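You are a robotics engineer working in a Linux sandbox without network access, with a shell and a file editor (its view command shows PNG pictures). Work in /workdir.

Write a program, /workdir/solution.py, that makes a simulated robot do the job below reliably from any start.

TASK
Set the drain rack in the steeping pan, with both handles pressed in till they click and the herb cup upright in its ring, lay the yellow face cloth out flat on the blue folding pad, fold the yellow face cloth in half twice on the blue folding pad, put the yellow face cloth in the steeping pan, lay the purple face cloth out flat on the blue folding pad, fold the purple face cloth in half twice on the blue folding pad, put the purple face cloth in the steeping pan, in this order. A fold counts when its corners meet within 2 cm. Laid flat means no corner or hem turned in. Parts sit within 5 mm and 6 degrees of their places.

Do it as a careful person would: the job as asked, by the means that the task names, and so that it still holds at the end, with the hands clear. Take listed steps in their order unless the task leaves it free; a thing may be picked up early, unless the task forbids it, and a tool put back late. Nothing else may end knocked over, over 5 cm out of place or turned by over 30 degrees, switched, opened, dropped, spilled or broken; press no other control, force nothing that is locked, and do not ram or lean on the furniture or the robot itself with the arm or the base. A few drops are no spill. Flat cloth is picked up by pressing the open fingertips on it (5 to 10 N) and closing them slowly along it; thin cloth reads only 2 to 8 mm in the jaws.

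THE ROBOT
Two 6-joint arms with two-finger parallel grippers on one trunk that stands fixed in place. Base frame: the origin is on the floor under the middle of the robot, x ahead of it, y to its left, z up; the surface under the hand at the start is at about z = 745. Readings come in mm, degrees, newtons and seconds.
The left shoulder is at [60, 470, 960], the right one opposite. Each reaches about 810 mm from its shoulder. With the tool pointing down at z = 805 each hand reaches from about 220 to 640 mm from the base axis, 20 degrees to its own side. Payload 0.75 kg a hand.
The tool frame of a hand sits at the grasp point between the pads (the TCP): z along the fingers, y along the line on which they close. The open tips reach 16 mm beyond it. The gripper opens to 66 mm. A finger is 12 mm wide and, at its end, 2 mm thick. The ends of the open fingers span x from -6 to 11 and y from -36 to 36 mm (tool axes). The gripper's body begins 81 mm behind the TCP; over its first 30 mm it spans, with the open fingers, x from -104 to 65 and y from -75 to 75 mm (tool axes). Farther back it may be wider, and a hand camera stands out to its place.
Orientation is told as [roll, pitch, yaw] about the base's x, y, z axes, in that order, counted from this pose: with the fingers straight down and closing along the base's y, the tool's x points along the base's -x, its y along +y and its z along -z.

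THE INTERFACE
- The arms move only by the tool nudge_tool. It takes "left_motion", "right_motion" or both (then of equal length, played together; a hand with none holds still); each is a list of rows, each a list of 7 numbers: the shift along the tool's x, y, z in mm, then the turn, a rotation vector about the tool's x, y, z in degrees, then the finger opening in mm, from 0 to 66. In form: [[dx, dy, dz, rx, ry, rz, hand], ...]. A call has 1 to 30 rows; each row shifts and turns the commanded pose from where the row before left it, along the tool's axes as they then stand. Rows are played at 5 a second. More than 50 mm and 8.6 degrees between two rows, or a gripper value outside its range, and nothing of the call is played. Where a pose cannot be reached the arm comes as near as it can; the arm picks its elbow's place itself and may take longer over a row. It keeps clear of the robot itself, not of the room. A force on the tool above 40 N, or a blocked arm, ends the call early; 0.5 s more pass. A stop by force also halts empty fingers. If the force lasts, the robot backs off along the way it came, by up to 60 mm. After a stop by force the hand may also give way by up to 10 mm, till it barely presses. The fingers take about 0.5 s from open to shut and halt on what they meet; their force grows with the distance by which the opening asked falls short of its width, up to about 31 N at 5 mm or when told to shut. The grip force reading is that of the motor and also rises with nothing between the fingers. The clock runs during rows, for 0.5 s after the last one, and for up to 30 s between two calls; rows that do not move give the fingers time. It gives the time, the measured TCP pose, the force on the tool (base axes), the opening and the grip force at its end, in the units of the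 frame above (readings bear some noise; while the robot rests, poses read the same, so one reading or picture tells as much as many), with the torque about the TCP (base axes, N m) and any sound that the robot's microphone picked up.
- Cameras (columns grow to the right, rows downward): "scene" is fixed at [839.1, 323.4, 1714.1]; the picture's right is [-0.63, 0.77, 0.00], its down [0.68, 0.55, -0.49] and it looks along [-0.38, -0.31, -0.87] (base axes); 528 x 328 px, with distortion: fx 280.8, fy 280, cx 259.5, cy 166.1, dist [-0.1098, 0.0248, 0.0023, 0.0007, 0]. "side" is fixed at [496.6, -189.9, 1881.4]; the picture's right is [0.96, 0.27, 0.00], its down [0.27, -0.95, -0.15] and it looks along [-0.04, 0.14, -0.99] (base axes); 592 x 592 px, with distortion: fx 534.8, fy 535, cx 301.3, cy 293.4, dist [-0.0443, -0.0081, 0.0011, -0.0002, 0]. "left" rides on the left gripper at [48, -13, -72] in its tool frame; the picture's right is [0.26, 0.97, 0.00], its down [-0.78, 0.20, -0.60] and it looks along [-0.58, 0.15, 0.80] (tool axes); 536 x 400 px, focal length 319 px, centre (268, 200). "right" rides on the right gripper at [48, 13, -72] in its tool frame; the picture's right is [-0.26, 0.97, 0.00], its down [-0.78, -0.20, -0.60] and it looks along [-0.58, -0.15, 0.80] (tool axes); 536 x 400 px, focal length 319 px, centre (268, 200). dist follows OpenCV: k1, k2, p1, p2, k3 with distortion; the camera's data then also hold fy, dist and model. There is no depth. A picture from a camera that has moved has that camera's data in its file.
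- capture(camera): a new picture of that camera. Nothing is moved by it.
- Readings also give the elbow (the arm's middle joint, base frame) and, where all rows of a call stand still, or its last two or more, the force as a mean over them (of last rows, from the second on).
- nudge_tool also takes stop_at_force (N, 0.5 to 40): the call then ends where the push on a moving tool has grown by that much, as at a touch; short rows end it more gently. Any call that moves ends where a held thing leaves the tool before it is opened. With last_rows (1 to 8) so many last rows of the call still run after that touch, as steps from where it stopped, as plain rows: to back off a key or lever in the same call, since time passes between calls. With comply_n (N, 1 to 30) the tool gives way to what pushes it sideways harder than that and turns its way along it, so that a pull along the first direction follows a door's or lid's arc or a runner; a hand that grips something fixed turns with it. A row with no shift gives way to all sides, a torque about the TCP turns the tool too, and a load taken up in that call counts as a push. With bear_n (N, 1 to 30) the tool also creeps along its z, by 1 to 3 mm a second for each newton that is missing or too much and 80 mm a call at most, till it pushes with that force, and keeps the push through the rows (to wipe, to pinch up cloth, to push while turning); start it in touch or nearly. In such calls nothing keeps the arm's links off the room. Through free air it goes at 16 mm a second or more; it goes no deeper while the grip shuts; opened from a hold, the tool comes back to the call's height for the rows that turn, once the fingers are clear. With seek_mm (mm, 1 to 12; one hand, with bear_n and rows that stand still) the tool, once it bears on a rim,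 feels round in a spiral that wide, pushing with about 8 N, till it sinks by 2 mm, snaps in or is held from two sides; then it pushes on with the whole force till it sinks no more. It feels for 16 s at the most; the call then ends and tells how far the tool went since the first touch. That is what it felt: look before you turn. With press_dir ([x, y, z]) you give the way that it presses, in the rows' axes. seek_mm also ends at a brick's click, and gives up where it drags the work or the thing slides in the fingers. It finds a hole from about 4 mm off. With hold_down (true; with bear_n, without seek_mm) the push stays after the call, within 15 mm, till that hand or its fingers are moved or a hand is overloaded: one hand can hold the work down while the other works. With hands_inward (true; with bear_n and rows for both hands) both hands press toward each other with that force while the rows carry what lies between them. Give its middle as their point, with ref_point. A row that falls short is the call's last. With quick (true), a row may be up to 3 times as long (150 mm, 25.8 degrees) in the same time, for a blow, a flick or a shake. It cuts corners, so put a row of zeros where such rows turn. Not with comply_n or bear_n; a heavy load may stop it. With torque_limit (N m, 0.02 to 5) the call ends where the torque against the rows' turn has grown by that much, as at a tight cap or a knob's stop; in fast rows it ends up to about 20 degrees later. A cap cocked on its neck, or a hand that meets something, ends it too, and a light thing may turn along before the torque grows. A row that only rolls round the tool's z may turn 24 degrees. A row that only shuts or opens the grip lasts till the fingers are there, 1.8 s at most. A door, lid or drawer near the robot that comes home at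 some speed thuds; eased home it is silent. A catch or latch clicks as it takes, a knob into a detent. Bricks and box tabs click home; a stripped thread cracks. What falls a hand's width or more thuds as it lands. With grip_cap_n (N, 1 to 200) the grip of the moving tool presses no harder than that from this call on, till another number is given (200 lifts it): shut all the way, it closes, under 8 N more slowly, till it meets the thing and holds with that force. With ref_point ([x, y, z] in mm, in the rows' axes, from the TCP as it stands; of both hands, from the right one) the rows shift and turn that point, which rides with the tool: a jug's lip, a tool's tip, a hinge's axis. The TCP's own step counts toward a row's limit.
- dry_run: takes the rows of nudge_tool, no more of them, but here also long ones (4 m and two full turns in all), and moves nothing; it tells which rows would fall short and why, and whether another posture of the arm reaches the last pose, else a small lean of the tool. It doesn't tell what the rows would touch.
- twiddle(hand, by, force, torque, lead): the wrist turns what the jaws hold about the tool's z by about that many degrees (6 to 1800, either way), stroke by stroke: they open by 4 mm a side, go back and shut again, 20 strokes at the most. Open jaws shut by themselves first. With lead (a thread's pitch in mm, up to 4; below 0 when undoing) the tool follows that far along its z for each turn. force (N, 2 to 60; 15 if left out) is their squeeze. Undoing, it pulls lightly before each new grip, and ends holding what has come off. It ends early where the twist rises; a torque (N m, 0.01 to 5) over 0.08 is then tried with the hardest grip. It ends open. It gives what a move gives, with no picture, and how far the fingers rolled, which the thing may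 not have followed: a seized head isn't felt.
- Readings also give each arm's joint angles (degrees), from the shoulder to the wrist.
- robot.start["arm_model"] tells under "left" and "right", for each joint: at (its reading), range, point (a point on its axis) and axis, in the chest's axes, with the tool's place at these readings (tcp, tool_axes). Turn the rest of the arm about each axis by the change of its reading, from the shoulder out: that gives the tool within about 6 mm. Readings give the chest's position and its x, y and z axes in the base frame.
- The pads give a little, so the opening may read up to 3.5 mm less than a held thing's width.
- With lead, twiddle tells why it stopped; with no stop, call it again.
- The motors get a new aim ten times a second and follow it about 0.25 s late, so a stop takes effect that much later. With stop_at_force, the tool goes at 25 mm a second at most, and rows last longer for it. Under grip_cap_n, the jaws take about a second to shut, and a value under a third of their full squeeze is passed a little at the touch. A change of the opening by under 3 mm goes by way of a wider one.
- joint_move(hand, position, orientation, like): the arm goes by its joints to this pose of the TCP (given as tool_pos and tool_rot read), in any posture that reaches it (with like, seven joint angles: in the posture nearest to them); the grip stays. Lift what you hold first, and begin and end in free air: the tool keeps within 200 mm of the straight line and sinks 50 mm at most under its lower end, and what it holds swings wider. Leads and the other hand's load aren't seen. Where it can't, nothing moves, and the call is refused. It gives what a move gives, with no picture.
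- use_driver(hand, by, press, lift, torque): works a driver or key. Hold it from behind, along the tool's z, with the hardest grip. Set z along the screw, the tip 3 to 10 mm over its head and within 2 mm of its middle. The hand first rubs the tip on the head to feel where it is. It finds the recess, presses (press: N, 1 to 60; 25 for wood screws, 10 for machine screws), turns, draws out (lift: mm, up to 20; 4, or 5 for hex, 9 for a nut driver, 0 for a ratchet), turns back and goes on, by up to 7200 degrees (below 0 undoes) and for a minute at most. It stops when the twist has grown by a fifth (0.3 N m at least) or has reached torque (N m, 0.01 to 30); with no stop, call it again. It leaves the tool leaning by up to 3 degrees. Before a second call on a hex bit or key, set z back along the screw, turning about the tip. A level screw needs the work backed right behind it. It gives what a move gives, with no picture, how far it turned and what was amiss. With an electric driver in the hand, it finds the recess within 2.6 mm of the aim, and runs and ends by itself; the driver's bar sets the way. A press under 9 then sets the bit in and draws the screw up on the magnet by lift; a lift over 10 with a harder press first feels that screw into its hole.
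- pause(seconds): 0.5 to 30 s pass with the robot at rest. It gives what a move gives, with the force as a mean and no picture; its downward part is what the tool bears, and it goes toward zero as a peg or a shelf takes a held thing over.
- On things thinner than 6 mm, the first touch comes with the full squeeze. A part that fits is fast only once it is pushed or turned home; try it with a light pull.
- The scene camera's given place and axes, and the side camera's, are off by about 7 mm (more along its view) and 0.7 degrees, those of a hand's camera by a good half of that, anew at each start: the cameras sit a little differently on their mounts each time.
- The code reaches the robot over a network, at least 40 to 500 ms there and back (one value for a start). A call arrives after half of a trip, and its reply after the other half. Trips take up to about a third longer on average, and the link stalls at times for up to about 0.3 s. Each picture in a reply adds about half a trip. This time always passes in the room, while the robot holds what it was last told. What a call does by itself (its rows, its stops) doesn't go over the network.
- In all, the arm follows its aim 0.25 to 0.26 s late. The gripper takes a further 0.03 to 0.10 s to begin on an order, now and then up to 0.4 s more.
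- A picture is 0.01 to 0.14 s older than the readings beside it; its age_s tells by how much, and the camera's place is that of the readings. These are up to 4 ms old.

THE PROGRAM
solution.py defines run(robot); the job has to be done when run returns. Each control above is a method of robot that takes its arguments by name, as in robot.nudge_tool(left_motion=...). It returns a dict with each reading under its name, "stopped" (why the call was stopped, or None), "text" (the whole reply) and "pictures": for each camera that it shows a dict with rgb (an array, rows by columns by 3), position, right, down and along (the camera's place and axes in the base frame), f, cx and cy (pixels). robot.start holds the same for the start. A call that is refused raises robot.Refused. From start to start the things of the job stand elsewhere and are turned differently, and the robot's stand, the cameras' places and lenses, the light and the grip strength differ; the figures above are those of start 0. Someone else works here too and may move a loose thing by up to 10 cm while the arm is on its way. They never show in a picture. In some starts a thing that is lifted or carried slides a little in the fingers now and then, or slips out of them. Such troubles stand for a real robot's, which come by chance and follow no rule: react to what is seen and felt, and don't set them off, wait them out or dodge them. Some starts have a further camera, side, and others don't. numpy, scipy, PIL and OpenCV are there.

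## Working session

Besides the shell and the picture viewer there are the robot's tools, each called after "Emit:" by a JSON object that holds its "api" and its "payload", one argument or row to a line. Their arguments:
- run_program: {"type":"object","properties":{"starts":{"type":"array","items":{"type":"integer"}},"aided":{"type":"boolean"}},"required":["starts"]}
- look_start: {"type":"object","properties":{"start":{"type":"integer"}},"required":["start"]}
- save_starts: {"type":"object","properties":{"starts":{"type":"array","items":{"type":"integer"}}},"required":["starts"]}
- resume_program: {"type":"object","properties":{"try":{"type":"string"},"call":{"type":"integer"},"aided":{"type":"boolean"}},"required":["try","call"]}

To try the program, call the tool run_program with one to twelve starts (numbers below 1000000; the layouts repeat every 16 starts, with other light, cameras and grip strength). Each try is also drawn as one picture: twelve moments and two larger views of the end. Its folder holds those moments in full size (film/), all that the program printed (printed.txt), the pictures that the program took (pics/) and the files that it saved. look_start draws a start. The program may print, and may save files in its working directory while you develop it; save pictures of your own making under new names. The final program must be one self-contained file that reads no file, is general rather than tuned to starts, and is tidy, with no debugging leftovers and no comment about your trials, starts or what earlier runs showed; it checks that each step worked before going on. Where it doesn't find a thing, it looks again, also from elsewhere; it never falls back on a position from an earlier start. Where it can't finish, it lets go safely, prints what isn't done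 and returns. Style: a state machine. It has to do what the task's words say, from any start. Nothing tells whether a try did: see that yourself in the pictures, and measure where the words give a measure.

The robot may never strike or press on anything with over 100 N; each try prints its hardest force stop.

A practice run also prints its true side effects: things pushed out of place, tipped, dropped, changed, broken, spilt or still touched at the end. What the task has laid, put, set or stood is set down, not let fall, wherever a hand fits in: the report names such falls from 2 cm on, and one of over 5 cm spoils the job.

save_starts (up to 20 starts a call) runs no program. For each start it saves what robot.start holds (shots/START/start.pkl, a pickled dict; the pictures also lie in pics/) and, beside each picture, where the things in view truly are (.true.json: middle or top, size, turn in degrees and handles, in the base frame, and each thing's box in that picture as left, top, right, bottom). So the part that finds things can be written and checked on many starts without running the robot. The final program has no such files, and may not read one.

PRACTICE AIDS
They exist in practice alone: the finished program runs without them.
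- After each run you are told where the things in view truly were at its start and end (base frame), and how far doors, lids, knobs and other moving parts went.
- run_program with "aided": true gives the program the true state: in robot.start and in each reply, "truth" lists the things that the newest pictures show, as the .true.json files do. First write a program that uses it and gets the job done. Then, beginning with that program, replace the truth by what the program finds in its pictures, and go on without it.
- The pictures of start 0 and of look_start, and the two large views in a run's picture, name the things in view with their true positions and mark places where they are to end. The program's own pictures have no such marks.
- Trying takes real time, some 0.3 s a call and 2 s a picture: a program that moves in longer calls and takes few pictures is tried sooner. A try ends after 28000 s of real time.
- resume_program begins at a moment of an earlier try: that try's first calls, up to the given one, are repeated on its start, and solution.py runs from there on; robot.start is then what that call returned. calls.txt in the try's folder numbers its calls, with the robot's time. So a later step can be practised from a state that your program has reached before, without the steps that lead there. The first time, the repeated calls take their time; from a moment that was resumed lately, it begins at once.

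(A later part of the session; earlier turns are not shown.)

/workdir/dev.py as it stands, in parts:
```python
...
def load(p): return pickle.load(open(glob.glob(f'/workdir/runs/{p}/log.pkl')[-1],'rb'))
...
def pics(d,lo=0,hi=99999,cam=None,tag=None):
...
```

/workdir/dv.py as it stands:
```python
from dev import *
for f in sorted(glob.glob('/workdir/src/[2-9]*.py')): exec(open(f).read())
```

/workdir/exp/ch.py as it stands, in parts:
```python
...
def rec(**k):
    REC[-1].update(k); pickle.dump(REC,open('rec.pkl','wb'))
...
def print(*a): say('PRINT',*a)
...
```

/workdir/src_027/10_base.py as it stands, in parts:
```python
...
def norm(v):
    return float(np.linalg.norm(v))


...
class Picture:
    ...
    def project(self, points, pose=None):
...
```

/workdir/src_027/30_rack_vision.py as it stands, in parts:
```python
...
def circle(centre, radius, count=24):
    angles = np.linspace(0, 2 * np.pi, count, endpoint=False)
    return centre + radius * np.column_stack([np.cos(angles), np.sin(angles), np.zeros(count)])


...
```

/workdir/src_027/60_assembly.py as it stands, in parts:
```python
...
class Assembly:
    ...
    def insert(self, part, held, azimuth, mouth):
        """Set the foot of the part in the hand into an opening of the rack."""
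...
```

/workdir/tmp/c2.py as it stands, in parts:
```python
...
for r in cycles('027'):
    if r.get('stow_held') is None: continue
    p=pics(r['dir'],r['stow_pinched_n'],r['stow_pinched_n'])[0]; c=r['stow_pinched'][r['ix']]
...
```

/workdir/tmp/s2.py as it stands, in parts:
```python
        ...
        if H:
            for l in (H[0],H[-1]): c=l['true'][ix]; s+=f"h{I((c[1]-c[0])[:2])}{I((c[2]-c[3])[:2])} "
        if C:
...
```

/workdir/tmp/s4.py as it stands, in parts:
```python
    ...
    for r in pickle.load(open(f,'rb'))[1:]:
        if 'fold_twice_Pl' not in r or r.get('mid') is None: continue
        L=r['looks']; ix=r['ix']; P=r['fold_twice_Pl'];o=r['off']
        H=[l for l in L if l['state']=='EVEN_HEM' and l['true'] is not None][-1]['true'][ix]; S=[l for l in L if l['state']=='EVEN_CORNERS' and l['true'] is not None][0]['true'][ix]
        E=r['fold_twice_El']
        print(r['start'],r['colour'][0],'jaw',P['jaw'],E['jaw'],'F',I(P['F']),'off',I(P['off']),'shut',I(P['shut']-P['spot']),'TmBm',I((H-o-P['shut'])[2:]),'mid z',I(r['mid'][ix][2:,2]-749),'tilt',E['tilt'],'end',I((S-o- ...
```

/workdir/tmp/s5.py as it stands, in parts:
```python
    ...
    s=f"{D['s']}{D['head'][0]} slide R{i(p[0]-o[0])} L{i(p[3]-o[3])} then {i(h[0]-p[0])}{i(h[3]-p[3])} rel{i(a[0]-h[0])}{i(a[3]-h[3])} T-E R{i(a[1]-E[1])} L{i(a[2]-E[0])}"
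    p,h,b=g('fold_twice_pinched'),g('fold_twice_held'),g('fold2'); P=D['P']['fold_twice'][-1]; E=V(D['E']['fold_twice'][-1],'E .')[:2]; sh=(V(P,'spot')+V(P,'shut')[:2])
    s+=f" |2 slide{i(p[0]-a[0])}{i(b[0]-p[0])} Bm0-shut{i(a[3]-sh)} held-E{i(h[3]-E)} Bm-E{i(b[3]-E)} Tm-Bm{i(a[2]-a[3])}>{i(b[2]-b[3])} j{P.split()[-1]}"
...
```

```bash
cd /workdir && cat > tmp/t1.py <<'E'
import pickle,glob,numpy as np,sys
I=lambda a:np.round(a).astype(int).tolist()
sp=lambda c:np.linalg.norm(c[:,None,:2]-c[None,:,:2],axis=2).max()
def cyc(run):
    for f in sorted(glob.glob('runs/%s_*/rec.pkl'%run)):
        for r in pickle.load(open(f,'rb'))[1:]:
            r['dir']=f.split('/')[1]; yield r
if __name__=='__main__':
  for r in cyc(sys.argv[1]):
    E=r.get('ev',[])
    for i,e in enumerate(E):
        if e['kind']!='scoop' or e['true'] is None: continue
        b=[x for x in E[:i] if x['kind']=='stack'][-1]['true']; a=[x for x in E[i:] if x['kind'] in('stack','pan0')]
        s=f"{r['start']}{r['colour'][0]} c{r['v']['cap']} {e['v']} adv{e['adv']:.0f} got{(e['shut']-e['spot'])@e['inward']:.0f} jaw{e['jaw']:.1f} y{I((b-e['shut'])[:,1])} lift y{I((e['true']-e['tips'])[:,1])} z{I((e['true']-e['tips'])[:,2])} w{sp(b):.0f}"
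        if a and a[0]['true'] is not None:
            s+=f">{sp(a[0]['true']):.0f} {'PAN lay%d'%r['v']['st_lay'] if a[0]['kind']=='pan0' else ''}"
        print(s.replace(', ',','))
E
python3 tmp/t1.py 028
```

```text
84y c200 (27,2.5,40,0.4) adv0 got-2 jaw7.4 y[-6,-15,-16,3] lift y[-11,-6,-4,11] z[-10,12,22,17] w24>26 
84y c200 (27,6,10,0.4) adv5 got7 jaw12.1 y[-24,-33,-35,-14] lift y[-7,-23,-29,-4] z[-12,-16,-14,25] w26>31 PAN lay17
85y c12 (27,2.5,40,0) adv0 got-1 jaw7.3 y[-4,-15,-17,-5] lift y[-14,-11,-19,-9] z[-63,-1,9,19] w22>31 
85y c12 (27,3.5,4,0) adv22 got24 jaw12.7 y[-28,-45,-53,-43] lift y[-8,-22,-27,-21] z[5,1,5,37] w31>36 PAN lay17
85p c12 (27,6,10,0.4) adv0 got-2 jaw9.3 y[-19,-18,-19,-7] lift y[-21,-13,-18,-8] z[-6,7,16,20] w14>16 PAN lay17
86y c200 (27,3.5,0,0) adv4 got2 jaw8.4 y[-28,-22,-27,-8] lift y[-11,-16,-18,-3] z[6,6,19,16] w25>24 
86y c200 (27,6,10,0) adv0 got-2 jaw7.9 y[-24,-24,-28,-10] lift y[-28,-15,-29,-8] z[-59,3,-3,23] w24>96 PAN lay27
86p c200 (22,6,10,0.4) adv10 got14 jaw9.4 y[-28,-41,-28,-22] lift y[-27,-30,-21,-4] z[-7,4,27,39] w21>17 PAN lay22
87y c12 (27,2.5,40,0.4) adv0 got-1 jaw7.6 y[-6,-17,-9,-4] lift y[-16,-10,-5,-1] z[-63,3,6,14] w14>19 
87y c12 (27,6,10,0.4) adv12 got14 jaw14.3 y[-23,-41,-37,-29] lift y[-21,-30,-28,-11] z[-15,-6,10,35] w19>30 PAN lay17
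87p c12 (22,3.5,10,0.4) adv0 got1 jaw9.9 y[-24,-27,-24,-12] lift y[-21,-20,-14,-4] z[-4,3,33,29] w16>17 PAN lay12
88y c200 (27,2.5,40,0.4) adv0 got2 jaw7.8 y[-20,-20,-18,-5] lift y[-10,-9,-8,-4] z[0,13,19,23] w17>14 
88y c200 (27,3.5,4,0.4) adv0 got-0 jaw9.2 y[-29,-33,-24,-19] lift y[-17,-32,-28,-17] z[-14,-12,27,33] w14>25 PAN lay17
89y c12 (22,2.5,40,0.4) adv0 got1 jaw15.6 y[-9,-23,-16,-14] lift y[-22,-23,-17,-2] z[-62,5,13,28] w19>31 
89y c12 (22,6,10,0.4) adv22 got25 jaw14.7 y[-27,-58,-52,-47] lift y[-14,-22,-27,-26] z[-9,-6,3,35] w31>31 PAN lay12
89p c12 (22,3.5,4,0.4) adv5 got8 jaw17.2 y[-31,-33,-38,-19] lift y[-10,-20,-21,-12] z[-8,-1,-6,32] w20>19 PAN lay22
90y c200 (22,2.5,40,0.4) adv0 got1 jaw7.8 y[-8,-21,-22,-19] lift y[-22,-17,-26,-14] z[-58,2,8,32] w21>28 
90y c200 (22,3.5,4,0.4) adv22 got14 jaw10.9 y[-17,-35,-42,-41] lift y[-5,-14,-26,-19] z[5,-2,0,20] w28>27 PAN lay12
90p c200 (22,6,4,0) adv10 got16 jaw13.7 y[-31,-41,-39,-26] lift y[-2,-13,-20,-7] z[-6,-11,-6,34] w15>28 PAN lay12
91y c12 (27,3.5,0,0.4) adv18 got21 jaw10.3 y[-35,-39,-48,-35] lift y[-16,-21,-27,-13] z[-6,6,8,31] w20>26 
91y c12 (27,3.5,10,0.4) adv7 got11 jaw12.3 y[-24,-35,-41,-24] lift y[-10,-23,-28,-13] z[5,1,5,32] w26>26 PAN lay27
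91p c12 (27,3.5,10,0) adv6 got13 jaw9.9 y[-29,-38,-34,-25] lift y[-14,-27,-22,-9] z[0,0,25,29] w14>25 PAN lay17
92y c200 (22,2.5,40,0) adv0 got-4 jaw8.0 y[-3,-18,-16,-9] lift y[-19,-26,-21,-8] z[-63,-6,18,25] w24>33 
92y c200 (22,6,4,0) adv22 got15 jaw8.9 y[-16,-47,-45,-35] lift y[-36,-32,-30,-19] z[-82,-10,21,32] w33>106 PAN lay22
92p c200 (22,3.5,10,0) adv15 got17 jaw10.4 y[-26,-47,-40,-31] lift y[-12,-25,-28,-9] z[2,-1,23,35] w22>27 PAN lay22
93y c12 (27,3.5,0,0.4) adv22 got25 jaw11.9 y[-25,-52,-41,-35] lift y[-11,-24,-27,-23] z[7,-6,25,38] w28>32 
93y c12 (27,6,4,0.4) adv22 got9 jaw11.9 y[-10,-42,-29,-24] lift y[-6,-25,-22,-16] z[-4,6,6,24] w32>37 PAN lay27
93p c12 (22,3.5,4,0) adv22 got24 jaw12.5 y[-20,-54,-39,-38] lift y[-25,-36,-32,-17] z[-10,-4,22,35] w37>38 PAN lay22
94y c200 (22,3.5,0,0.4) adv19 got19 jaw12.6 y[-29,-43,-46,-41] lift y[-7,-22,-22,-14] z[-1,0,6,51] w22>18 
94y c200 (22,3.5,4,0.4) adv11 got14 jaw13.1 y[-33,-47,-44,-36] lift y[-12,-29,-28,-18] z[-5,-1,13,43] w18>19 PAN lay22
94p c200 (22,3.5,4,0.4) adv22 got28 jaw10.4 y[-31,-56,-50,-48] lift y[-16,-34,-29,-27] z[4,-2,20,38] w25>36 PAN lay22
95y c12 (22,2.5,40,0.4) adv0 got-0 jaw16.2 y[-12,-20,-8,-7] lift y[-12,-20,-13,-7] z[-3,10,13,22] w27>28 
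95y c12 (22,6,10,0.4) adv0 got1 jaw11.1 y[-23,-35,-26,-22] lift y[-13,-35,-32,-22] z[7,6,21,33] w28>30 PAN lay22
95p c12 (22,3.5,10,0.4) adv12 got13 jaw12.0 y[-24,-35,-43,-36] lift y[-29,-21,-29,-16] z[-1,7,14,47] w19>17 PAN lay12
```

```bash
cd /workdir && cat > tmp/t2.py <<'E'
import sys; sys.path.insert(0,'tmp')
from t1 import *
for r in cyc(sys.argv[1]):
    E=r.get('ev',[]); H=[e for e in E if e['kind']=='hem' and e['true'] is not None]; S=[e for e in E if e['kind']=='stack' and e['true'] is not None]; M=[e for e in E if e['kind']=='mid' and e['true'] is not None]
    s=f"{r['start']}{r['colour'][0]} "
    g=lambda c:f"{I((c[1]-c[0])[:2])}{I((c[2]-c[3])[:2])}"
    if H: s+=f"{len(H)} h{g(H[0]['true'])}>{g(H[-1]['true'])} est{g(H[-1]['est'])} "
    if M and S:
        v=r['v']; c=S[0]['true']; m=M[-1]['true']; P=r['fold_twice_Pl']; T=r['fold_twice_El']; held=r['fold_twice_held'][r['ix']]-r['off']
        s+=f"| {v['f_span']},{v['f_press']},{v['f_advance']} j{P['jaw']:.1f},{T['jaw']:.1f} mid{I((m[1]-m[0])[:2])} w{sp(c):.0f}/{sp(S[0]['est']):.0f} {I((c[1:]-c[0])[:,:2])} held{I((held-T['tips'])[2:,1])} end{I((c-T['tips'])[:,1])}"
    print(s.replace(', ',','))
E
python3 tmp/t2.py 028
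```

```text
84y 1 h[6,-8][4,-7]>[6,-8][4,-7] est[2,-10][1,-6] | 54,7,3 j4.4,4.1 mid[6,-8] w16/13 [[7,-10],[7,-11],[3,4]] held[-24,-11] end[-15,-25,-26,-11]
84p 4 h[11,-12][3,-10]>[4,-13][-1,-15] est[1,-11][-1,-15] | 54,7,3 j3.8,3.7 mid[4,-12] w46/10 [[17,-43],[4,-8],[12,-5]] held[-17,-14] end[-11,-54,-19,-16]
84p 2 h[-19,-13][-19,-17]>[-8,-10][-6,-11] est[-4,-11][-3,-9] | 54,5,6 j7.0,6.5 mid[-10,-7] w118/14 [[-14,-11],[-11,-25],[66,64]] held[-16,61] end[-5,-16,-30,59]
84p 
85y 3 h[-19,-9][-27,-21]>[-16,-9][1,-15] est[-2,-10][-4,-9] | 54,5,6 j4.3,4.3 mid[-14,3] w20/20 [[-17,1],[-14,4],[-7,18]] held[-22,-8] end[-27,-26,-23,-9]
85p 2 h[2,-10][0,-15]>[3,-8][6,-11] est[1,-10][1,-8] | 54,5,0 j4.5,4.0 mid[1,4] w21/16 [[1,3],[11,4],[6,20]] held[-17,-1] end[-22,-19,-18,-2]
86y 2 h[-20,-8][-22,-12]>[-15,-13][-16,-11] est[2,-14][-5,-8] | 54,7,3 j3.9,3.5 mid[-16,2] w23/21 [[-16,3],[-13,-10],[2,7]] held[-34,-19] end[-30,-27,-40,-23]
86p 2 h[2,-7][-3,-8]>[3,-12][-2,-9] est[-1,-11][2,-7] | 54,5,0 j3.7,3.7 mid[5,-1] w32/28 [[8,-11],[3,5],[-1,20]] held[-20,-4] end[-25,-36,-20,-5]
87y 2 h[-14,-12][-9,-11]>[-14,-12][-2,-8] est[-3,-11][-1,-12] | 54,5,0 j4.0,3.9 mid[-14,1] w27/24 [[-17,-2],[-19,10],[-15,22]] held[-9,4] end[-18,-20,-8,4]
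87p 2 h[-5,-11][-15,-24]>[-3,-10][-6,-16] est[-2,-9][-6,-14] | 54,7,3 j4.6,4.6 mid[-3,2] w19/17 [[-4,2],[0,5],[5,18]] held[-16,-6] end[-23,-21,-18,-5]
88y 4 h[-21,-12][-26,-19]>[-6,-8][-21,-12] est[3,-9][-4,-6] 
88p 1 h[-56,7][-28,-9]>[-56,7][-28,-9] est[-46,-1][-18,-1] 
88p 
89y 3 h[-11,-12][-7,-11]>[-10,-12][1,-9] est[-2,-10][-4,-14] | 54,7,3 j3.9,3.1 mid[-9,-2] w127/24 [[-9,-4],[-32,121],[-14,18]] held[100,-8] end[-17,-21,104,1]
89y 3 h[-16,-3][-30,-15]>[-9,-12][-22,-14] est[-2,-10][4,1] 
89y 2 h[-17,-8][-21,-13]>[-11,-9][-15,-11] est[-2,-12][-5,-5] | 54,5,6 j4.4,4.3 mid[-10,-1] w23/21 [[-11,-7],[-21,9],[-3,13]] held[-10,-9] end[-21,-28,-12,-8]
89p 2 h[-3,-5][10,-7]>[3,-3][1,-10] est[-2,-13][-5,-11] | 54,5,6 j4.3,4.3 mid[3,7] w22/20 [[-2,5],[4,3],[-3,22]] held[-25,-6] end[-29,-24,-26,-7]
90y 2 h[2,-12][-5,-18]>[3,-11][5,-12] est[0,-10][-2,-12] | 54,7,3 j4.1,3.4 mid[2,-9] w164/11 [[3,-9],[8,-1],[-31,151]] held[-10,140] end[-11,-20,-12,140]
90y 3 h[-10,-13][-21,-16]>[-9,-13][-9,-15] est[-2,-11][-2,-12] | 54,5,0 j3.3,3.1 mid[-10,-11] w18/16 [[-11,-11],[-17,-7],[-4,-1]] held[-12,-5] end[-6,-17,-13,-7]
90p 3 h[-13,-11][-15,-11]>[-1,-12][-3,-12] est[1,-15][-2,-12] | 66,5,0 j3.8,3.7 mid[-1,-11] w15/14 [[-2,-10],[-10,-7],[-2,5]] held[-11,-2] end[-8,-18,-15,-3]
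91y 3 h[-21,-14][-23,-24]>[-16,-15][-9,-15] est[-1,-14][-1,-11] | 66,5,0 j4.6,4.5 mid[-21,5] w26/20 [[-21,5],[-20,7],[-13,23]] held[-31,-15] end[-38,-33,-31,-15]
91p 1 h[4,-10][1,-7]>[4,-10][1,-7] est[1,-10][0,-8] | 54,5,6 j4.5,4.5 mid[4,-3] w18/17 [[4,-5],[0,1],[0,13]] held[-12,-3] end[-17,-22,-16,-4]
92y 8 h[-35,-8][-25,-15]>[-13,-10][-21,-14] est[-6,-9][-7,-14] | 54,5,6 j4.2,3.6 mid[-12,-10] w23/15 [[-16,-12],[-19,-11],[4,-7]] held[-14,7] end[-4,-16,-15,-11]
92p 3 h[6,-11][-25,-19]>[5,-10][-18,-14] est[2,-14][-7,-9] | 66,5,0 j4.2,4.2 mid[6,-10] w25/20 [[7,-18],[1,-13],[23,-1]] held[-26,-6] end[-15,-33,-28,-16]
93y 2 h[-49,-6][5,-14]>[-47,-12][0,-8] est[-1,-14][-1,-11] | 54,5,6 j4.4,4.3 mid[-40,3] w46/22 [[-40,0],[-42,16],[-39,25]] held[-7,2] end[-23,-23,-7,2]
93p 2 h[2,-3][-12,-15]>[3,-5][-2,-13] est[-1,-9][-3,-11] | 54,5,6 j4.1,4.0 mid[4,-3] w35/33 [[11,-26],[4,-1],[8,9]] held[-19,-11] end[-18,-44,-19,-9]
94y 2 h[-13,-10][-22,-18]>[-4,-9][-14,-17] est[-4,-12][-3,-11] | 54,7,3 j6.5,6.4 mid[-4,-7] w23/24 [[-9,-14],[-15,-17],[8,-20]] held[-22,-8] end[-9,-23,-26,-29]
94p 4 h[-15,-6][-38,-13]>[-3,-13][-33,-3] est[-1,-10][-29,4] 
94p 2 h[-17,-13][-17,-16]>[-12,-10][-13,-10] est[-4,-12][-3,-9] | 66,5,0 j4.2,4.0 mid[-8,0] w24/24 [[-5,-12],[-9,-2],[1,11]] held[-12,-6] end[-19,-31,-21,-8]
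95y 2 h[-19,-16][-8,-24]>[-23,-11][-2,-16] est[-5,-8][-4,-14] | 54,5,0 j4.4,4.3 mid[-22,-1] w29/14 [[-23,-5],[-28,6],[-22,10]] held[-7,-3] end[-12,-17,-6,-2]
95p 4 h[0,-8][-19,-12]>[3,-11][-14,-10] est[-1,-12][-7,-8] | 54,5,6 j6.7,6.1 mid[5,-7] w26/23 [[5,-11],[-2,-19],[16,-21]] held[7,30] end[-24,-35,-43,-45]
```

```bash
cd /workdir && cat > tmp/t3.py <<'E'
import sys; sys.path.insert(0,'tmp')
from t1 import *
R=[]
for r in cyc(sys.argv[1]):
    E=r.get('ev',[])
    for i,e in enumerate(E):
        if e['kind']=='stroke' and e['layers']==4 and i+1<len(E) and E[i+1]['true'] is not None:
            d=E[i+1]['true']-E[i-1]['true']; w=e['r']['want']; p=e['r']['path']
            R.append(f"{I(e['v']['k_inset'])} p{e['v']['k_press']} z{p[0][0][2]-749:.0f} want{I(w[:2])} moved{I((p[-1][0]-p[0][0])[:2])} {I(d[:,:2])} w{sp(E[i-1]['true']):.0f}>{sp(E[i+1]['true']):.0f}".replace(', ',','))
print('\n'.join(sorted(R)))
for kind in('flat','hem','mid','stack'):
    X=np.array([(e['est']-e['true'])[:,:2] for r in cyc(sys.argv[1]) for e in [x for x in r.get('ev',[]) if x['kind']==kind and x['true'] is not None][:1 if kind=='stack' else 9]])
    if kind!='flat': X=X-X[:,1:2]*np.array([1,1,0,0])[None,:,None]-X[:,2:3]*np.array([0,0,1,1])[None,:,None] if kind!='stack' else X-X[:,3:]
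    m=np.median(X,0); print(kind,len(X),'med',m.round(1).tolist(),'sd',(1.48*np.median(np.abs(X-m),0)).round(1).tolist())
E
python3 tmp/t3.py 028
```

```text
[108,30] p1.5 z11 want[-7,-10] moved[-6,-9] [[0,0],[-2,-1],[-3,-1],[-7,-2]] w20>17
[108,30] p1.5 z13 want[4,0] moved[3,-2] [[0,0],[0,0],[0,0],[0,0]] w20>20
[108,30] p1.5 z14 want[3,-11] moved[1,-13] [[0,0],[-3,-1],[-3,-2],[-3,-2]] w22>21
[108,30] p1.5 z20 want[-8,3] moved[-8,3] [[0,0],[-1,1],[0,0],[-2,2]] w16>18
[108,30] p1.5 z22 want[-8,-2] moved[-13,-1] [[-1,0],[-1,0],[-3,2],[-5,0]] w25>22
[108,30] p3.5 z10 want[-9,-10] moved[-8,-9] [[0,0],[5,-2],[8,-4],[-7,0]] w28>20
[108,30] p3.5 z12 want[2,0] moved[4,1] [[0,0],[0,0],[1,-1],[0,0]] w15>15
[108,30] p3.5 z13 want[-2,-7] moved[-3,-7] [[0,0],[-2,0],[-3,1],[-2,0]] w16>16
[108,30] p3.5 z13 want[11,-5] moved[12,-7] [[0,0],[8,-5],[8,-7],[8,-7]] w28>28
[108,30] p3.5 z13 want[4,8] moved[5,10] [[1,0],[5,-2],[6,-2],[3,-3]] w27>24
[32,32] p1.5 z12 want[-8,-10] moved[-8,-13] [[0,0],[-1,-2],[-7,-4],[-9,-8]] w21>14
[32,32] p1.5 z14 want[4,8] moved[4,10] [[0,0],[1,0],[2,2],[1,3]] w23>21
[32,32] p1.5 z15 want[5,-10] moved[5,-13] [[0,0],[5,-7],[5,-13],[5,-17]] w29>37
[32,32] p1.5 z19 want[-5,-6] moved[-4,-7] [[-1,-1],[-1,-4],[-2,-4],[-6,-5]] w22>22
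[32,32] p1.5 z22 want[-1,12] moved[-1,14] [[0,0],[0,0],[0,0],[-2,8]] w23>23
[32,32] p1.5 z22 want[-4,-8] moved[-3,-9] [[0,0],[-2,-6],[-3,-8],[-6,-8]] w18>22
[32,32] p1.5 z23 want[0,-15] moved[5,-18] [[1,0],[4,-8],[4,-15],[2,-18]] w46>55
[32,32] p1.5 z23 want[6,-14] moved[15,-16] [[0,0],[2,-7],[4,-13],[4,-13]] w23>18
[70,30] p1.5 z13 want[2,-10] moved[6,-12] [[0,0],[5,-4],[6,-6],[3,-9]] w18>14
[70,30] p1.5 z19 want[20,-20] moved[26,-24] [[0,0],[23,-22],[21,-25],[21,-28]] w46>28
[70,30] p1.5 z22 want[-1,10] moved[-1,11] [[0,0],[0,0],[0,0],[0,0]] w19>19
[70,30] p1.5 z22 want[0,8] moved[0,10] [[0,0],[0,0],[1,0],[0,0]] w23>22
[70,30] p1.5 z22 want[12,-9] moved[14,-11] [[0,0],[0,0],[0,0],[1,-1]] w27>27
[70,30] p1.5 z22 want[14,-10] moved[14,-12] [[1,0],[2,-3],[2,-2],[3,-4]] w29>27
[70,30] p1.5 z22 want[3,-18] moved[5,-21] [[0,0],[0,-1],[1,-3],[-1,-12]] w32>22
[70,30] p3.5 z11 want[2,-10] moved[8,-14] [[0,0],[4,-5],[3,-4],[0,-14]] w24>17
[70,30] p3.5 z12 want[-2,-10] moved[-3,-11] [[0,0],[-3,-7],[-3,-10],[-3,-10]] w22>20
[70,30] p3.5 z12 want[-4,14] moved[-4,18] [[-1,1],[1,1],[0,1],[-7,10]] w26>19
[70,30] p3.5 z12 want[2,-10] moved[2,-11] [[0,0],[0,-6],[-1,-9],[1,-11]] w20>18
[70,30] p3.5 z13 want[-10,8] moved[-15,11] [[-1,1],[-5,4],[-14,11],[-18,13]] w21>25
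[70,30] p3.5 z13 want[-4,-4] moved[-4,-4] [[0,0],[-2,-3],[-2,-3],[-5,-4]] w16>20
[70,30] p3.5 z13 want[2,-7] moved[3,-10] [[1,0],[0,-2],[1,-9],[3,-13]] w18>23
[70,30] p3.5 z13 want[6,-12] moved[7,-14] [[0,0],[5,-6],[7,-17],[7,-19]] w26>16
[70,30] p3.5 z13 want[8,-4] moved[8,-7] [[0,0],[4,-8],[7,-13],[8,-14]] w17>25
[70,30] p3.5 z15 want[-3,1] moved[-6,3] [[-1,0],[0,0],[-1,1],[-10,3]] w18>24
[70,30] p3.5 z22 want[8,-17] moved[11,-18] [[0,0],[8,-9],[8,-13],[10,-20]] w27>14
[70,75] p1.5 z12 want[4,-12] moved[3,-13] [[0,0],[0,0],[-1,-3],[-5,-5]] w18>19
[70,75] p3.5 z11 want[0,-17] moved[-2,-17] [[0,0],[-1,-1],[-4,-5],[-8,-10]] w35>29
[70,75] p3.5 z12 want[-4,-10] moved[-6,-12] [[0,0],[-1,-5],[-1,-6],[-5,-6]] w19>16
[70,75] p3.5 z12 want[0,5] moved[2,8] [[0,0],[1,0],[2,1],[0,1]] w23>21
[70,75] p3.5 z12 want[2,10] moved[4,12] [[0,0],[1,-1],[2,0],[5,4]] w23>27
flat 31 med [[-2.4, -1.6], [-0.3, -0.0], [0.4, -0.7], [-3.0, 0.9]] sd [[1.3, 1.0], [1.0, 2.0], [1.5, 2.4], [1.6, 1.4]]
hem 76 med [[-1.6, 1.3], [0.0, 0.0], [0.0, 0.0], [-2.3, -2.1]] sd [[7.7, 2.7], [0.0, 0.0], [0.0, 0.0], [6.5, 3.2]]
mid 25 med [[-1.6, 7.0], [0.0, 0.0], [0.0, 0.0], [-5.9, 4.0]] sd [[8.0, 7.4], [0.0, 0.0], [0.0, 0.0], [8.5, 4.5]]
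stack 26 med [[-4.0, 2.3], [-0.6, 1.4], [6.1, -1.0], [0.0, 0.0]] sd [[11.7, 7.9], [4.7, 2.4], [7.8, 3.9], [0.0, 0.0]]
```

```bash
cd /workdir && cat > tmp/t4.py <<'E'
import sys; sys.path.insert(0,'tmp')
from t1 import *
for r in cyc(sys.argv[1]):
    E=r.get('ev',[]); F=[e for e in E if e['kind']=='flat']
    if not F or F[0]['true'] is None: continue
    f=F[0]['true']; s=f"{r['start']}{r['colour'][0]} x{f[0,0]:.0f} "
    for k in 'rl':
        P=r.get('fold_once_P'+k); s+=f"sk{P['skew']} j{P['jaw']:.1f} " if P else ''
    for e in E:
        if e['kind']=='hem' and e['true'] is not None:
            c=e['true']; s+=f"| R B{c[0,0]-f[0,0]:.0f} T{c[1,0]-f[0,0]:.0f} L B{c[3,0]-f[3,0]:.0f} T{c[2,0]-f[3,0]:.0f} "
        if e['kind']=='stroke' and e['layers']==2: s+=f"s({e['r']['want'][0]:.0f},{e['l']['want'][0]:.0f})"
    print(s[:200])
E
python3 tmp/t4.py 028
```

```text
84y x295 sk35 j2.6 sk5 j2.4 | R B-1 T5 L B1 T5 
84p x297 sk30 j3.7 sk5 j2.3 | R B-1 T10 L B-1 T2 s(-8,-4)| R B-2 T1 L B-1 T-2 | R B-2 T1 L B-2 T-16 s(0,13)| R B-2 T2 L B-2 T-3 
84p x289 sk30 j3.9 sk10 j2.4 | R B3 T-16 L B-2 T-21 s(16,19)| R B7 T-1 L B0 T-6 
84p x282 sk30 j3.8 sk0 j3.8 
85y x337 sk35 j3.9 sk30 j4.3 | R B4 T-15 L B2 T-25 s(15,26)| R B16 T0 L B5 T-7 s(2,10)| R B18 T2 L B5 T6 
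85p x335 sk35 j2.7 sk40 j2.7 | R B1 T3 L B1 T1 s(0,6)| R B1 T4 L B1 T7 
86y x339 sk40 j3.7 sk10 j3.8 | R B2 T-18 L B5 T-17 s(17,17)| R B17 T2 L B11 T-5 
86p x326 sk40 j2.5 sk20 j3.1 | R B-1 T1 L B0 T-3 s(1,3)| R B-1 T2 L B3 T1 
87y x327 sk35 j3.6 sk20 j10.9 | R B0 T-14 L B0 T-9 s(13,8)| R B10 T-4 L B3 T1 
87p x334 sk35 j2.7 sk20 j2.9 | R B0 T-5 L B3 T-12 s(4,15)| R B2 T-1 L B4 T-2 
88y x294 sk10 j3.6 sk20 j4.4 | R B3 T-18 L B4 T-22 s(16,20)| R B4 T-6 L B10 T-10 s(4,7)| R B5 T-1 L B10 T-8 | R B5 T-1 L B14 T-7 
88p x290 sk10 j2.6 sk20 j3.3 | R B8 T-48 L B11 T-17 
88p x285 sk10 j3.1 sk10 j3.5 
89y x353 sk40 j4.3 sk20 j3.1 | R B-3 T-14 L B-8 T-15 s(17,15)| R B11 T2 L B-7 T2 s(2,-7)| R B13 T3 L B-11 T-10 
89y x331 sk30 j4.0 sk35 j4.6 | R B2 T-14 L B-1 T-31 s(16,26)| R B8 T-2 L B19 T-4 s(1,-5)| R B8 T-1 L B16 T-6 
89y x331 sk35 j3.9 sk25 j3.5 | R B6 T-11 L B-2 T-23 s(13,20)| R B14 T3 L B7 T-8 
89p x333 sk30 j5.1 sk30 j4.3 | R B-5 T-8 L B-14 T-4 s(10,-8)| R B0 T3 L B-18 T-17 
90y x287 sk25 j2.4 sk5 j2.8 | R B-2 T0 L B2 T-3 s(0,10)| R B-2 T1 L B2 T7 
90y x276 sk30 j4.8 sk0 j4.3 | R B1 T-9 L B0 T-21 s(9,16)| R B10 T1 L B2 T-11 s(2,7)| R B11 T2 L B4 T-5 
90p x272 sk20 j4.5 sk0 j5.1 | R B-4 T-17 L B4 T-11 s(15,13)| R B-3 T-9 L B4 T0 s(7,2)| R B1 T0 L B4 T1 
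91y x293 sk35 j4.1 sk0 j4.0 | R B3 T-18 L B0 T-23 s(24,26)| R B21 T8 L B5 T-6 s(-1,6)| R B20 T4 L B6 T-3 
91p x275 sk10 j2.9 sk10 j4.4 | R B-1 T3 L B-1 T0 
92y x290 sk35 j3.4 sk5 j4.0 | R B0 T-35 L B3 T-22 s(37,15)| R B10 T-5 L B6 T-14 s(6,7)| R B11 T-2 L B11 T-7 | R B11 T-2 L B10 T-11 | R B11 T-2 L B10 T-12 | R B11 T-2 L B9 T-12 | R B11 T-2 L B9 T-13 | 
92p x294 sk25 j1.1 sk10 j3.7 | R B-1 T5 L B11 T-14 s(-3,15)| R B-1 T4 L B11 T-8 s(-3,10)| R B-2 T3 L B12 T-6 
93y x293 sk10 j4.1 sk15 j2.7 | R B8 T-41 L B-2 T3 s(39,-7)| R B44 T-3 L B-5 T-5 
93p x298 sk15 j3.1 sk15 j2.6 | R B5 T7 L B3 T-9 s(0,12)| R B5 T8 L B3 T1 
94y x328 sk35 j3.8 sk20 j3.7 | R B-3 T-16 L B5 T-17 s(14,18)| R B2 T-2 L B12 T-2 
94p x320 sk35 j2.6 sk25 j3.3 | R B-3 T-18 L B0 T-38 s(19,37)| R B9 T0 L B31 T1 s(1,-10)| R B9 T2 L B11 T-27 s(1,29)| R B10 T7 L B34 T1 
94p x328 sk35 j3.8 sk20 j2.6 | R B2 T-15 L B-2 T-19 s(16,17)| R B10 T-2 L B12 T-1 
95y x331 sk35 j4.3 sk25 j4.1 | R B16 T-3 L B5 T-3 s(6,12)| R B22 T-1 L B9 T7 
95p x332 sk40 j2.9 sk15 j3.4 | R B-1 T-1 L B4 T-15 s(4,17)| R B-1 T1 L B9 T-7 s(4,10)| R B1 T4 L B11 T-4 s(2,8)| R B1 T4 L B11 T-3 
```

```bash
cd /workdir; grep -n -i "stow\|st_" exp/c[3-8].py | cut -c1-220 | head -20
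```

```text
exp/c3.py:2:traced(Laundry,'hang','spread','fold_once','fold_twice','stow','recover')
exp/c3.py:23:    if b.tag in('fold_once','fold_twice','stow','spread'):
exp/c3.py:62:        if attempt(W,W.stow,side,below): break
exp/c3.py:64:    b.tag='stowed'; A.view(A.rack.p,330,-15); tsay(b,K[colour],None,'stowed'); b.tag=''
exp/c4.py:10:    for f,tag,a in((W.fold_once,'fold1',()),(W.fold_twice,'fold2',()),(W.stow,None,(below,))):
exp/c4.py:15:    stowed(W)
exp/c5.py:13:        for f,tag,a in((W.fold_once,'fold1',()),(W.fold_twice,'fold2',()),(W.stow,None,(below,)))[:2 if below is None else 3]:
exp/c5.py:18:        if below is not None: stowed(W); say('  ALL',[t['own_corners'] for t in things(b,'face cloth')])
exp/c6.py:2:def test_spread(W,name,high,inset):
exp/c6.py:42:                    k+=1; W.misses=0; attempt(W,test_spread,W,'ABCDEFGH'[k%8],(12,20)[np.random.randint(2)],(10,18)[np.random.randint(2)]); W.misses=0
exp/c7.py:3:ST=[dict(),dict(st_roll=36,st_press=5,st_gap=4),dict(st_roll=18,st_press=5,st_high=30),dict(st_roll=48,st_press=5,st_gap=3,st_high=26)]
exp/c7.py:34:                if not attempt(W,W.stow,-10): continue
exp/c7.py:35:                insp(W,'stowed')
exp/c8.py:1:CHOICES=dict(f1_high=(16,19,22),f1_rise=(40,55),f1_aside=(-8,-12),f2_roll=(26,32,38),f2_high=(26,32),f2_share=(.3,.45),f2_rise=(45,60),st_share=(.25,.4),st_roll=(21,27),mode=((24,24),(5,5),(-20,5),(-20,24)))
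exp/c8.py:3:    b=W.body; v={k:c[dice.integers(len(c))] for k,c in CHOICES.items()}; v['st_carry'],v['st_lay']=v.pop('mode'); W.__dict__.update(v)
exp/c8.py:13:    insp(W,'fold1'); g=W.first_gaps(); say('  GAPS',g); rec(gaps=g,flat=[c for c in W.corners])
exp/c8.py:19:    if not attempt(W,W.stow): return False
exp/c8.py:20:    insp(W,'stowed'); h=b.right; b.go(h,h.viewpoint(W.shelf.p,260,-15),speed=200,spin=36); b.look(h,'close3')
```

```bash
cd /workdir && cat > tmp/t5.py <<'E'
import sys; sys.path.insert(0,'tmp')
from t1 import *
for r in cyc(sys.argv[1]):
    E=r.get('ev',[]); A=[i for i,e in enumerate(E) if e['kind']=='pan0' and e['true'] is not None]
    if not A: continue
    i=A[0]; e=E[i-1]; b=[x for x in E[:i] if x['kind']=='stack'][-1]['true']; a=E[i]['true']; T=r['stow_Er']['tips']; held=r['stow_held'][r['ix']]-r['off']
    v=r['v']; f=lambda c:f"x{I(c[:,0])} y{I(c[:,1])}"
    print(f"{r['start']}{r['colour'][0]} r{v['st_roll']},{v['st_lay']},{v['st_still']} a{e['adv']:.0f} pre {f(b-b.mean(0))} held {f(held-T)} end {f(a-T)} z{I(a[:,2]-r['shelf'][2])} {int(E[i]['ok'])}".replace(', ',','))
E
python3 tmp/t5.py 028
```

```text
84y r27,17,0.4 a5 pre x[0,4,5,-10] y[2,-6,-8,12] held x[-35,-26,-22,-50] y[-1,-22,-28,-12] end x[-42,-43,-43,-57] y[2,-24,-29,-3] z[2,5,10,16] 1
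85y r27,17,0 a22 pre x[13,-5,-5,-3] y[14,-3,-11,-1] held x[-20,-40,-39,-39] y[-5,-17,-21,-11] end x[-19,-38,-39,-33] y[-17,-38,-47,-42] z[2,2,4,14] 1
85p r27,17,0.4 a0 pre x[0,0,4,-3] y[-3,-2,-3,9] held x[-29,-35,-33,-41] y[-22,-13,-17,-7] end x[-33,-32,-26,-38] y[-24,-27,-32,-22] z[-10,-2,0,11] 1
86y r27,27,0 a0 pre x[14,-2,-10,-3] y[-2,-2,-6,12] held x[-67,-32,-30,-38] y[57,-13,-28,-7] end x[-67,-34,-47,-42] y[58,-27,-36,-20] z[5,2,5,14] 0
86p r22,22,0.4 a10 pre x[0,5,1,-5] y[2,-11,2,8] held x[-35,-24,-40,-46] y[-24,-28,-20,-4] end x[-38,-32,-35,-44] y[-30,-45,-39,-33] z[-5,-2,6,17] 1
87y r27,17,0.4 a12 pre x[5,-1,-3,0] y[10,-8,-4,4] held x[-27,-23,-37,-39] y[-6,-27,-23,-2] end x[-27,-38,-42,-37] y[7,-21,-19,-15] z[2,2,7,14] 1
87p r22,12,0.4 a0 pre x[3,-4,-1,1] y[-2,-5,-2,10] held x[-24,-37,-34,-32] y[-16,-17,-8,2] end x[-15,-24,-26,-30] y[-13,-26,-26,-10] z[-10,-17,-5,7] 1
88y r27,17,0.4 a0 pre x[6,-4,-2,0] y[-3,-7,2,7] held x[-16,-18,-32,-29] y[-11,-30,-17,-7] end x[-21,-29,-27,-28] y[-35,-59,-53,-46] z[2,2,9,17] 1
89y r22,12,0.4 a22 pre x[4,0,-8,4] y[19,-12,-6,-1] held x[-26,-27,-38,-33] y[-12,-19,-23,-17] end x[-25,-24,-39,-31] y[-24,-55,-50,-40] z[2,2,2,17] 1
89p r22,22,0.4 a5 pre x[2,-2,4,-4] y[-1,-3,-8,11] held x[-34,-37,-30,-40] y[-6,-17,-18,-11] end x[-33,-34,-26,-37] y[-12,-24,-30,-23] z[2,4,-2,18] 1
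90y r22,12,0.4 a22 pre x[5,-1,-8,4] y[17,-1,-8,-7] held x[-33,-37,-37,-36] y[-4,-13,-25,-16] end x[-35,-36,-45,-34] y[-22,-45,-47,-44] z[2,2,9,14] 1
90p r22,12,0 a10 pre x[3,1,-6,1] y[3,-7,-5,8] held x[-32,-31,-37,-44] y[-6,-17,-24,-3] end x[-25,-30,-43,-42] y[-15,-23,-36,-25] z[-1,1,13,38] 1
91y r27,27,0.4 a7 pre x[15,-3,-5,-7] y[7,-4,-10,7] held x[-21,-40,-39,-39] y[-6,-17,-22,-7] end x[-22,-41,-43,-43] y[-26,-36,-41,-25] z[2,2,7,17] 1
91p r27,17,0 a6 pre x[-4,4,2,-2] y[2,-6,-2,6] held x[-40,-21,-34,-37] y[-15,-25,-16,-6] end x[-41,-24,-31,-35] y[-21,-39,-35,-27] z[0,5,12,20] 1
92y r22,22,0 a22 pre x[4,-6,-8,10] y[20,-11,-9,1] held x[-70,-22,-45,-27] y[48,-28,-20,-13] end x[-70,-38,-47,-29] y[49,-52,-39,-39] z[5,6,9,15] 0
92p r22,22,0 a15 pre x[-5,2,-7,9] y[10,-11,-4,5] held x[-43,-34,-45,-31] y[-8,-22,-24,-7] end x[-33,-18,-29,-22] y[-33,-56,-50,-46] z[-5,-13,-9,12] 1
93y r27,27,0.4 a22 pre x[4,2,-5,-2] y[16,-16,-3,2] held x[-38,-25,-47,-45] y[-2,-22,-16,-10] end x[-39,-43,-49,-43] y[-7,-44,-29,-26] z[2,2,8,15] 1
93p r22,22,0 a22 pre x[-6,9,-1,-1] y[18,-16,-1,0] held x[-35,-31,-46,-46] y[-19,-28,-23,-6] end x[-38,-28,-41,-42] y[-23,-60,-38,-39] z[0,-10,2,13] 0
94y r22,22,0.4 a11 pre x[6,-3,-8,4] y[7,-7,-4,4] held x[-30,-34,-43,-27] y[-9,-26,-25,-17] end x[-29,-38,-46,-33] y[-37,-50,-46,-40] z[2,8,10,22] 1
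94p r22,22,0.4 a22 pre x[-3,0,-2,6] y[15,-10,-4,-2] held x[-43,-33,-44,-35] y[-11,-30,-24,-23] end x[-42,-33,-38,-30] y[-23,-58,-49,-45] z[-4,0,6,16] 0
95y r22,22,0.4 a0 pre x[17,-3,-11,-4] y[4,-8,0,4] held x[-21,-29,-44,-37] y[-9,-31,-28,-17] end x[-17,-38,-47,-37] y[-39,-51,-37,-36] z[2,4,7,18] 1
95p r22,12,0.4 a12 pre x[-4,3,-5,6] y[10,0,-8,-2] held x[-24,-26,-34,-24] y[-24,-14,-20,-4] end x[-24,-16,-24,-18] y[-37,-50,-54,-44] z[0,5,6,20] 1
```

```bash
cd /workdir && cat dev.py | head -40; cat > tmp/u1.py <<'E'
from dv import *
import sys; sys.path.insert(0,'tmp')
from t1 import cyc
T=[]
for r in cyc('028'):
    H=[e for e in r.get('ev',[]) if e['kind']=='hem' and e['true'] is not None]
    if not H or r['start'] not in(85,86,87,91): continue
    e=H[-1]; P=pics(r['dir'],e['n']-1,e['n'])
    for p,(u,l) in zip(P,((2,3),(1,0))):
        im=p.rgb.copy()
        for k,col in((u,(255,0,0)),(l,(0,255,0))): cv2.circle(im,tuple(p.project(e['true'][k]).astype(int).tolist()),3,col,1)
        T.append(im[150:,110:430])
T=T[:16]
while len(T)%4: T.append(T[0]*0)
from PIL import Image
Image.fromarray(np.vstack([np.hstack(T[i:i+4]) for i in range(0,len(T),4)])).save('tmp/a.png')
E
timeout 100 ./py tmp/u1.py
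```

```text
import pickle,cv2,numpy as np,glob,json,sys
exec(open('/workdir/src/10_base.py').read())
def sheet(ims,path='/workdir/tmp/a.png',cols=3,w=536,labels=None):
    out=[]
    h=max(int(round(i.shape[0]*w/i.shape[1])) for i in ims)
    h=min(h,w)
    for k,im in enumerate(ims):
        if im.ndim==2: im=cv2.cvtColor(im.astype(np.uint8),cv2.COLOR_GRAY2RGB)
        s=min(w/im.shape[1],h/im.shape[0])
        im=cv2.resize(im,None,fx=s,fy=s,interpolation=cv2.INTER_AREA if s<1 else cv2.INTER_CUBIC)
        c=np.zeros((h,w,3),np.uint8); c[:min(h,im.shape[0]),:min(w,im.shape[1])]=im[:h,:w,::-1]
        cv2.putText(c,str(labels[k] if labels is not None else k),(4,16),0,0.5,(0,0,255),2 if w>400 else 1); out.append(c)
    while len(out)%cols: out.append(np.zeros_like(out[0]))
    cv2.imwrite(path,np.vstack([np.hstack(out[i:i+cols]) for i in range(0,len(out),cols)]))
def load(p): return pickle.load(open(glob.glob(f'/workdir/runs/{p}/log.pkl')[-1],'rb'))
def tool(r,h): return Pose(r[h+'_tool_pos'],Rotation.from_euler('xyz',r[h+'_tool_rot'],degrees=True).as_matrix()@FINGERS_DOWN)
np.set_printoptions(precision=2,suppress=True,linewidth=180)
import os
def rundir(s,k=-1): return sorted(glob.glob(f'/workdir/runs/*_start{s}'))[k] if isinstance(s,int) else glob.glob(f'/workdir/runs/{s}')[-1]
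def pics(d,lo=0,hi=99999,cam=None,tag=None):
    out=[]
    for f in sorted(glob.glob(rundir(d)+'/P/*.pkl')):
        n=int(f[-8:-4])
        if not lo<=n<=hi: continue
        e=pickle.load(open(f,'rb'))
        if cam and e['cam'] not in cam or tag and tag not in e['tag']: continue
        p=Picture.__new__(Picture); p.rgb=cv2.imdecode(e['rgb'],1); p.pose=Pose(e['p'],e['R']); p.K=e['K']; p.dist=e['dist']; p.n=n; p.e=e; p.cam=e['cam']; p.tag=e['tag']
        p.tool=None; p.balls=e.get('balls',np.zeros((0,4)))
        if p.cam in e['hands']: h=e['hands'][p.cam]; p.tool=Pose(h['p'],h['R']); p.opening=h['opening']
        out.append(p)
    return out
def showp(P,cols=3,w=400): sheet([p.rgb for p in P],cols=cols,w=w,labels=[f'{p.n} {p.cam} {p.tag}' for p in P])
```

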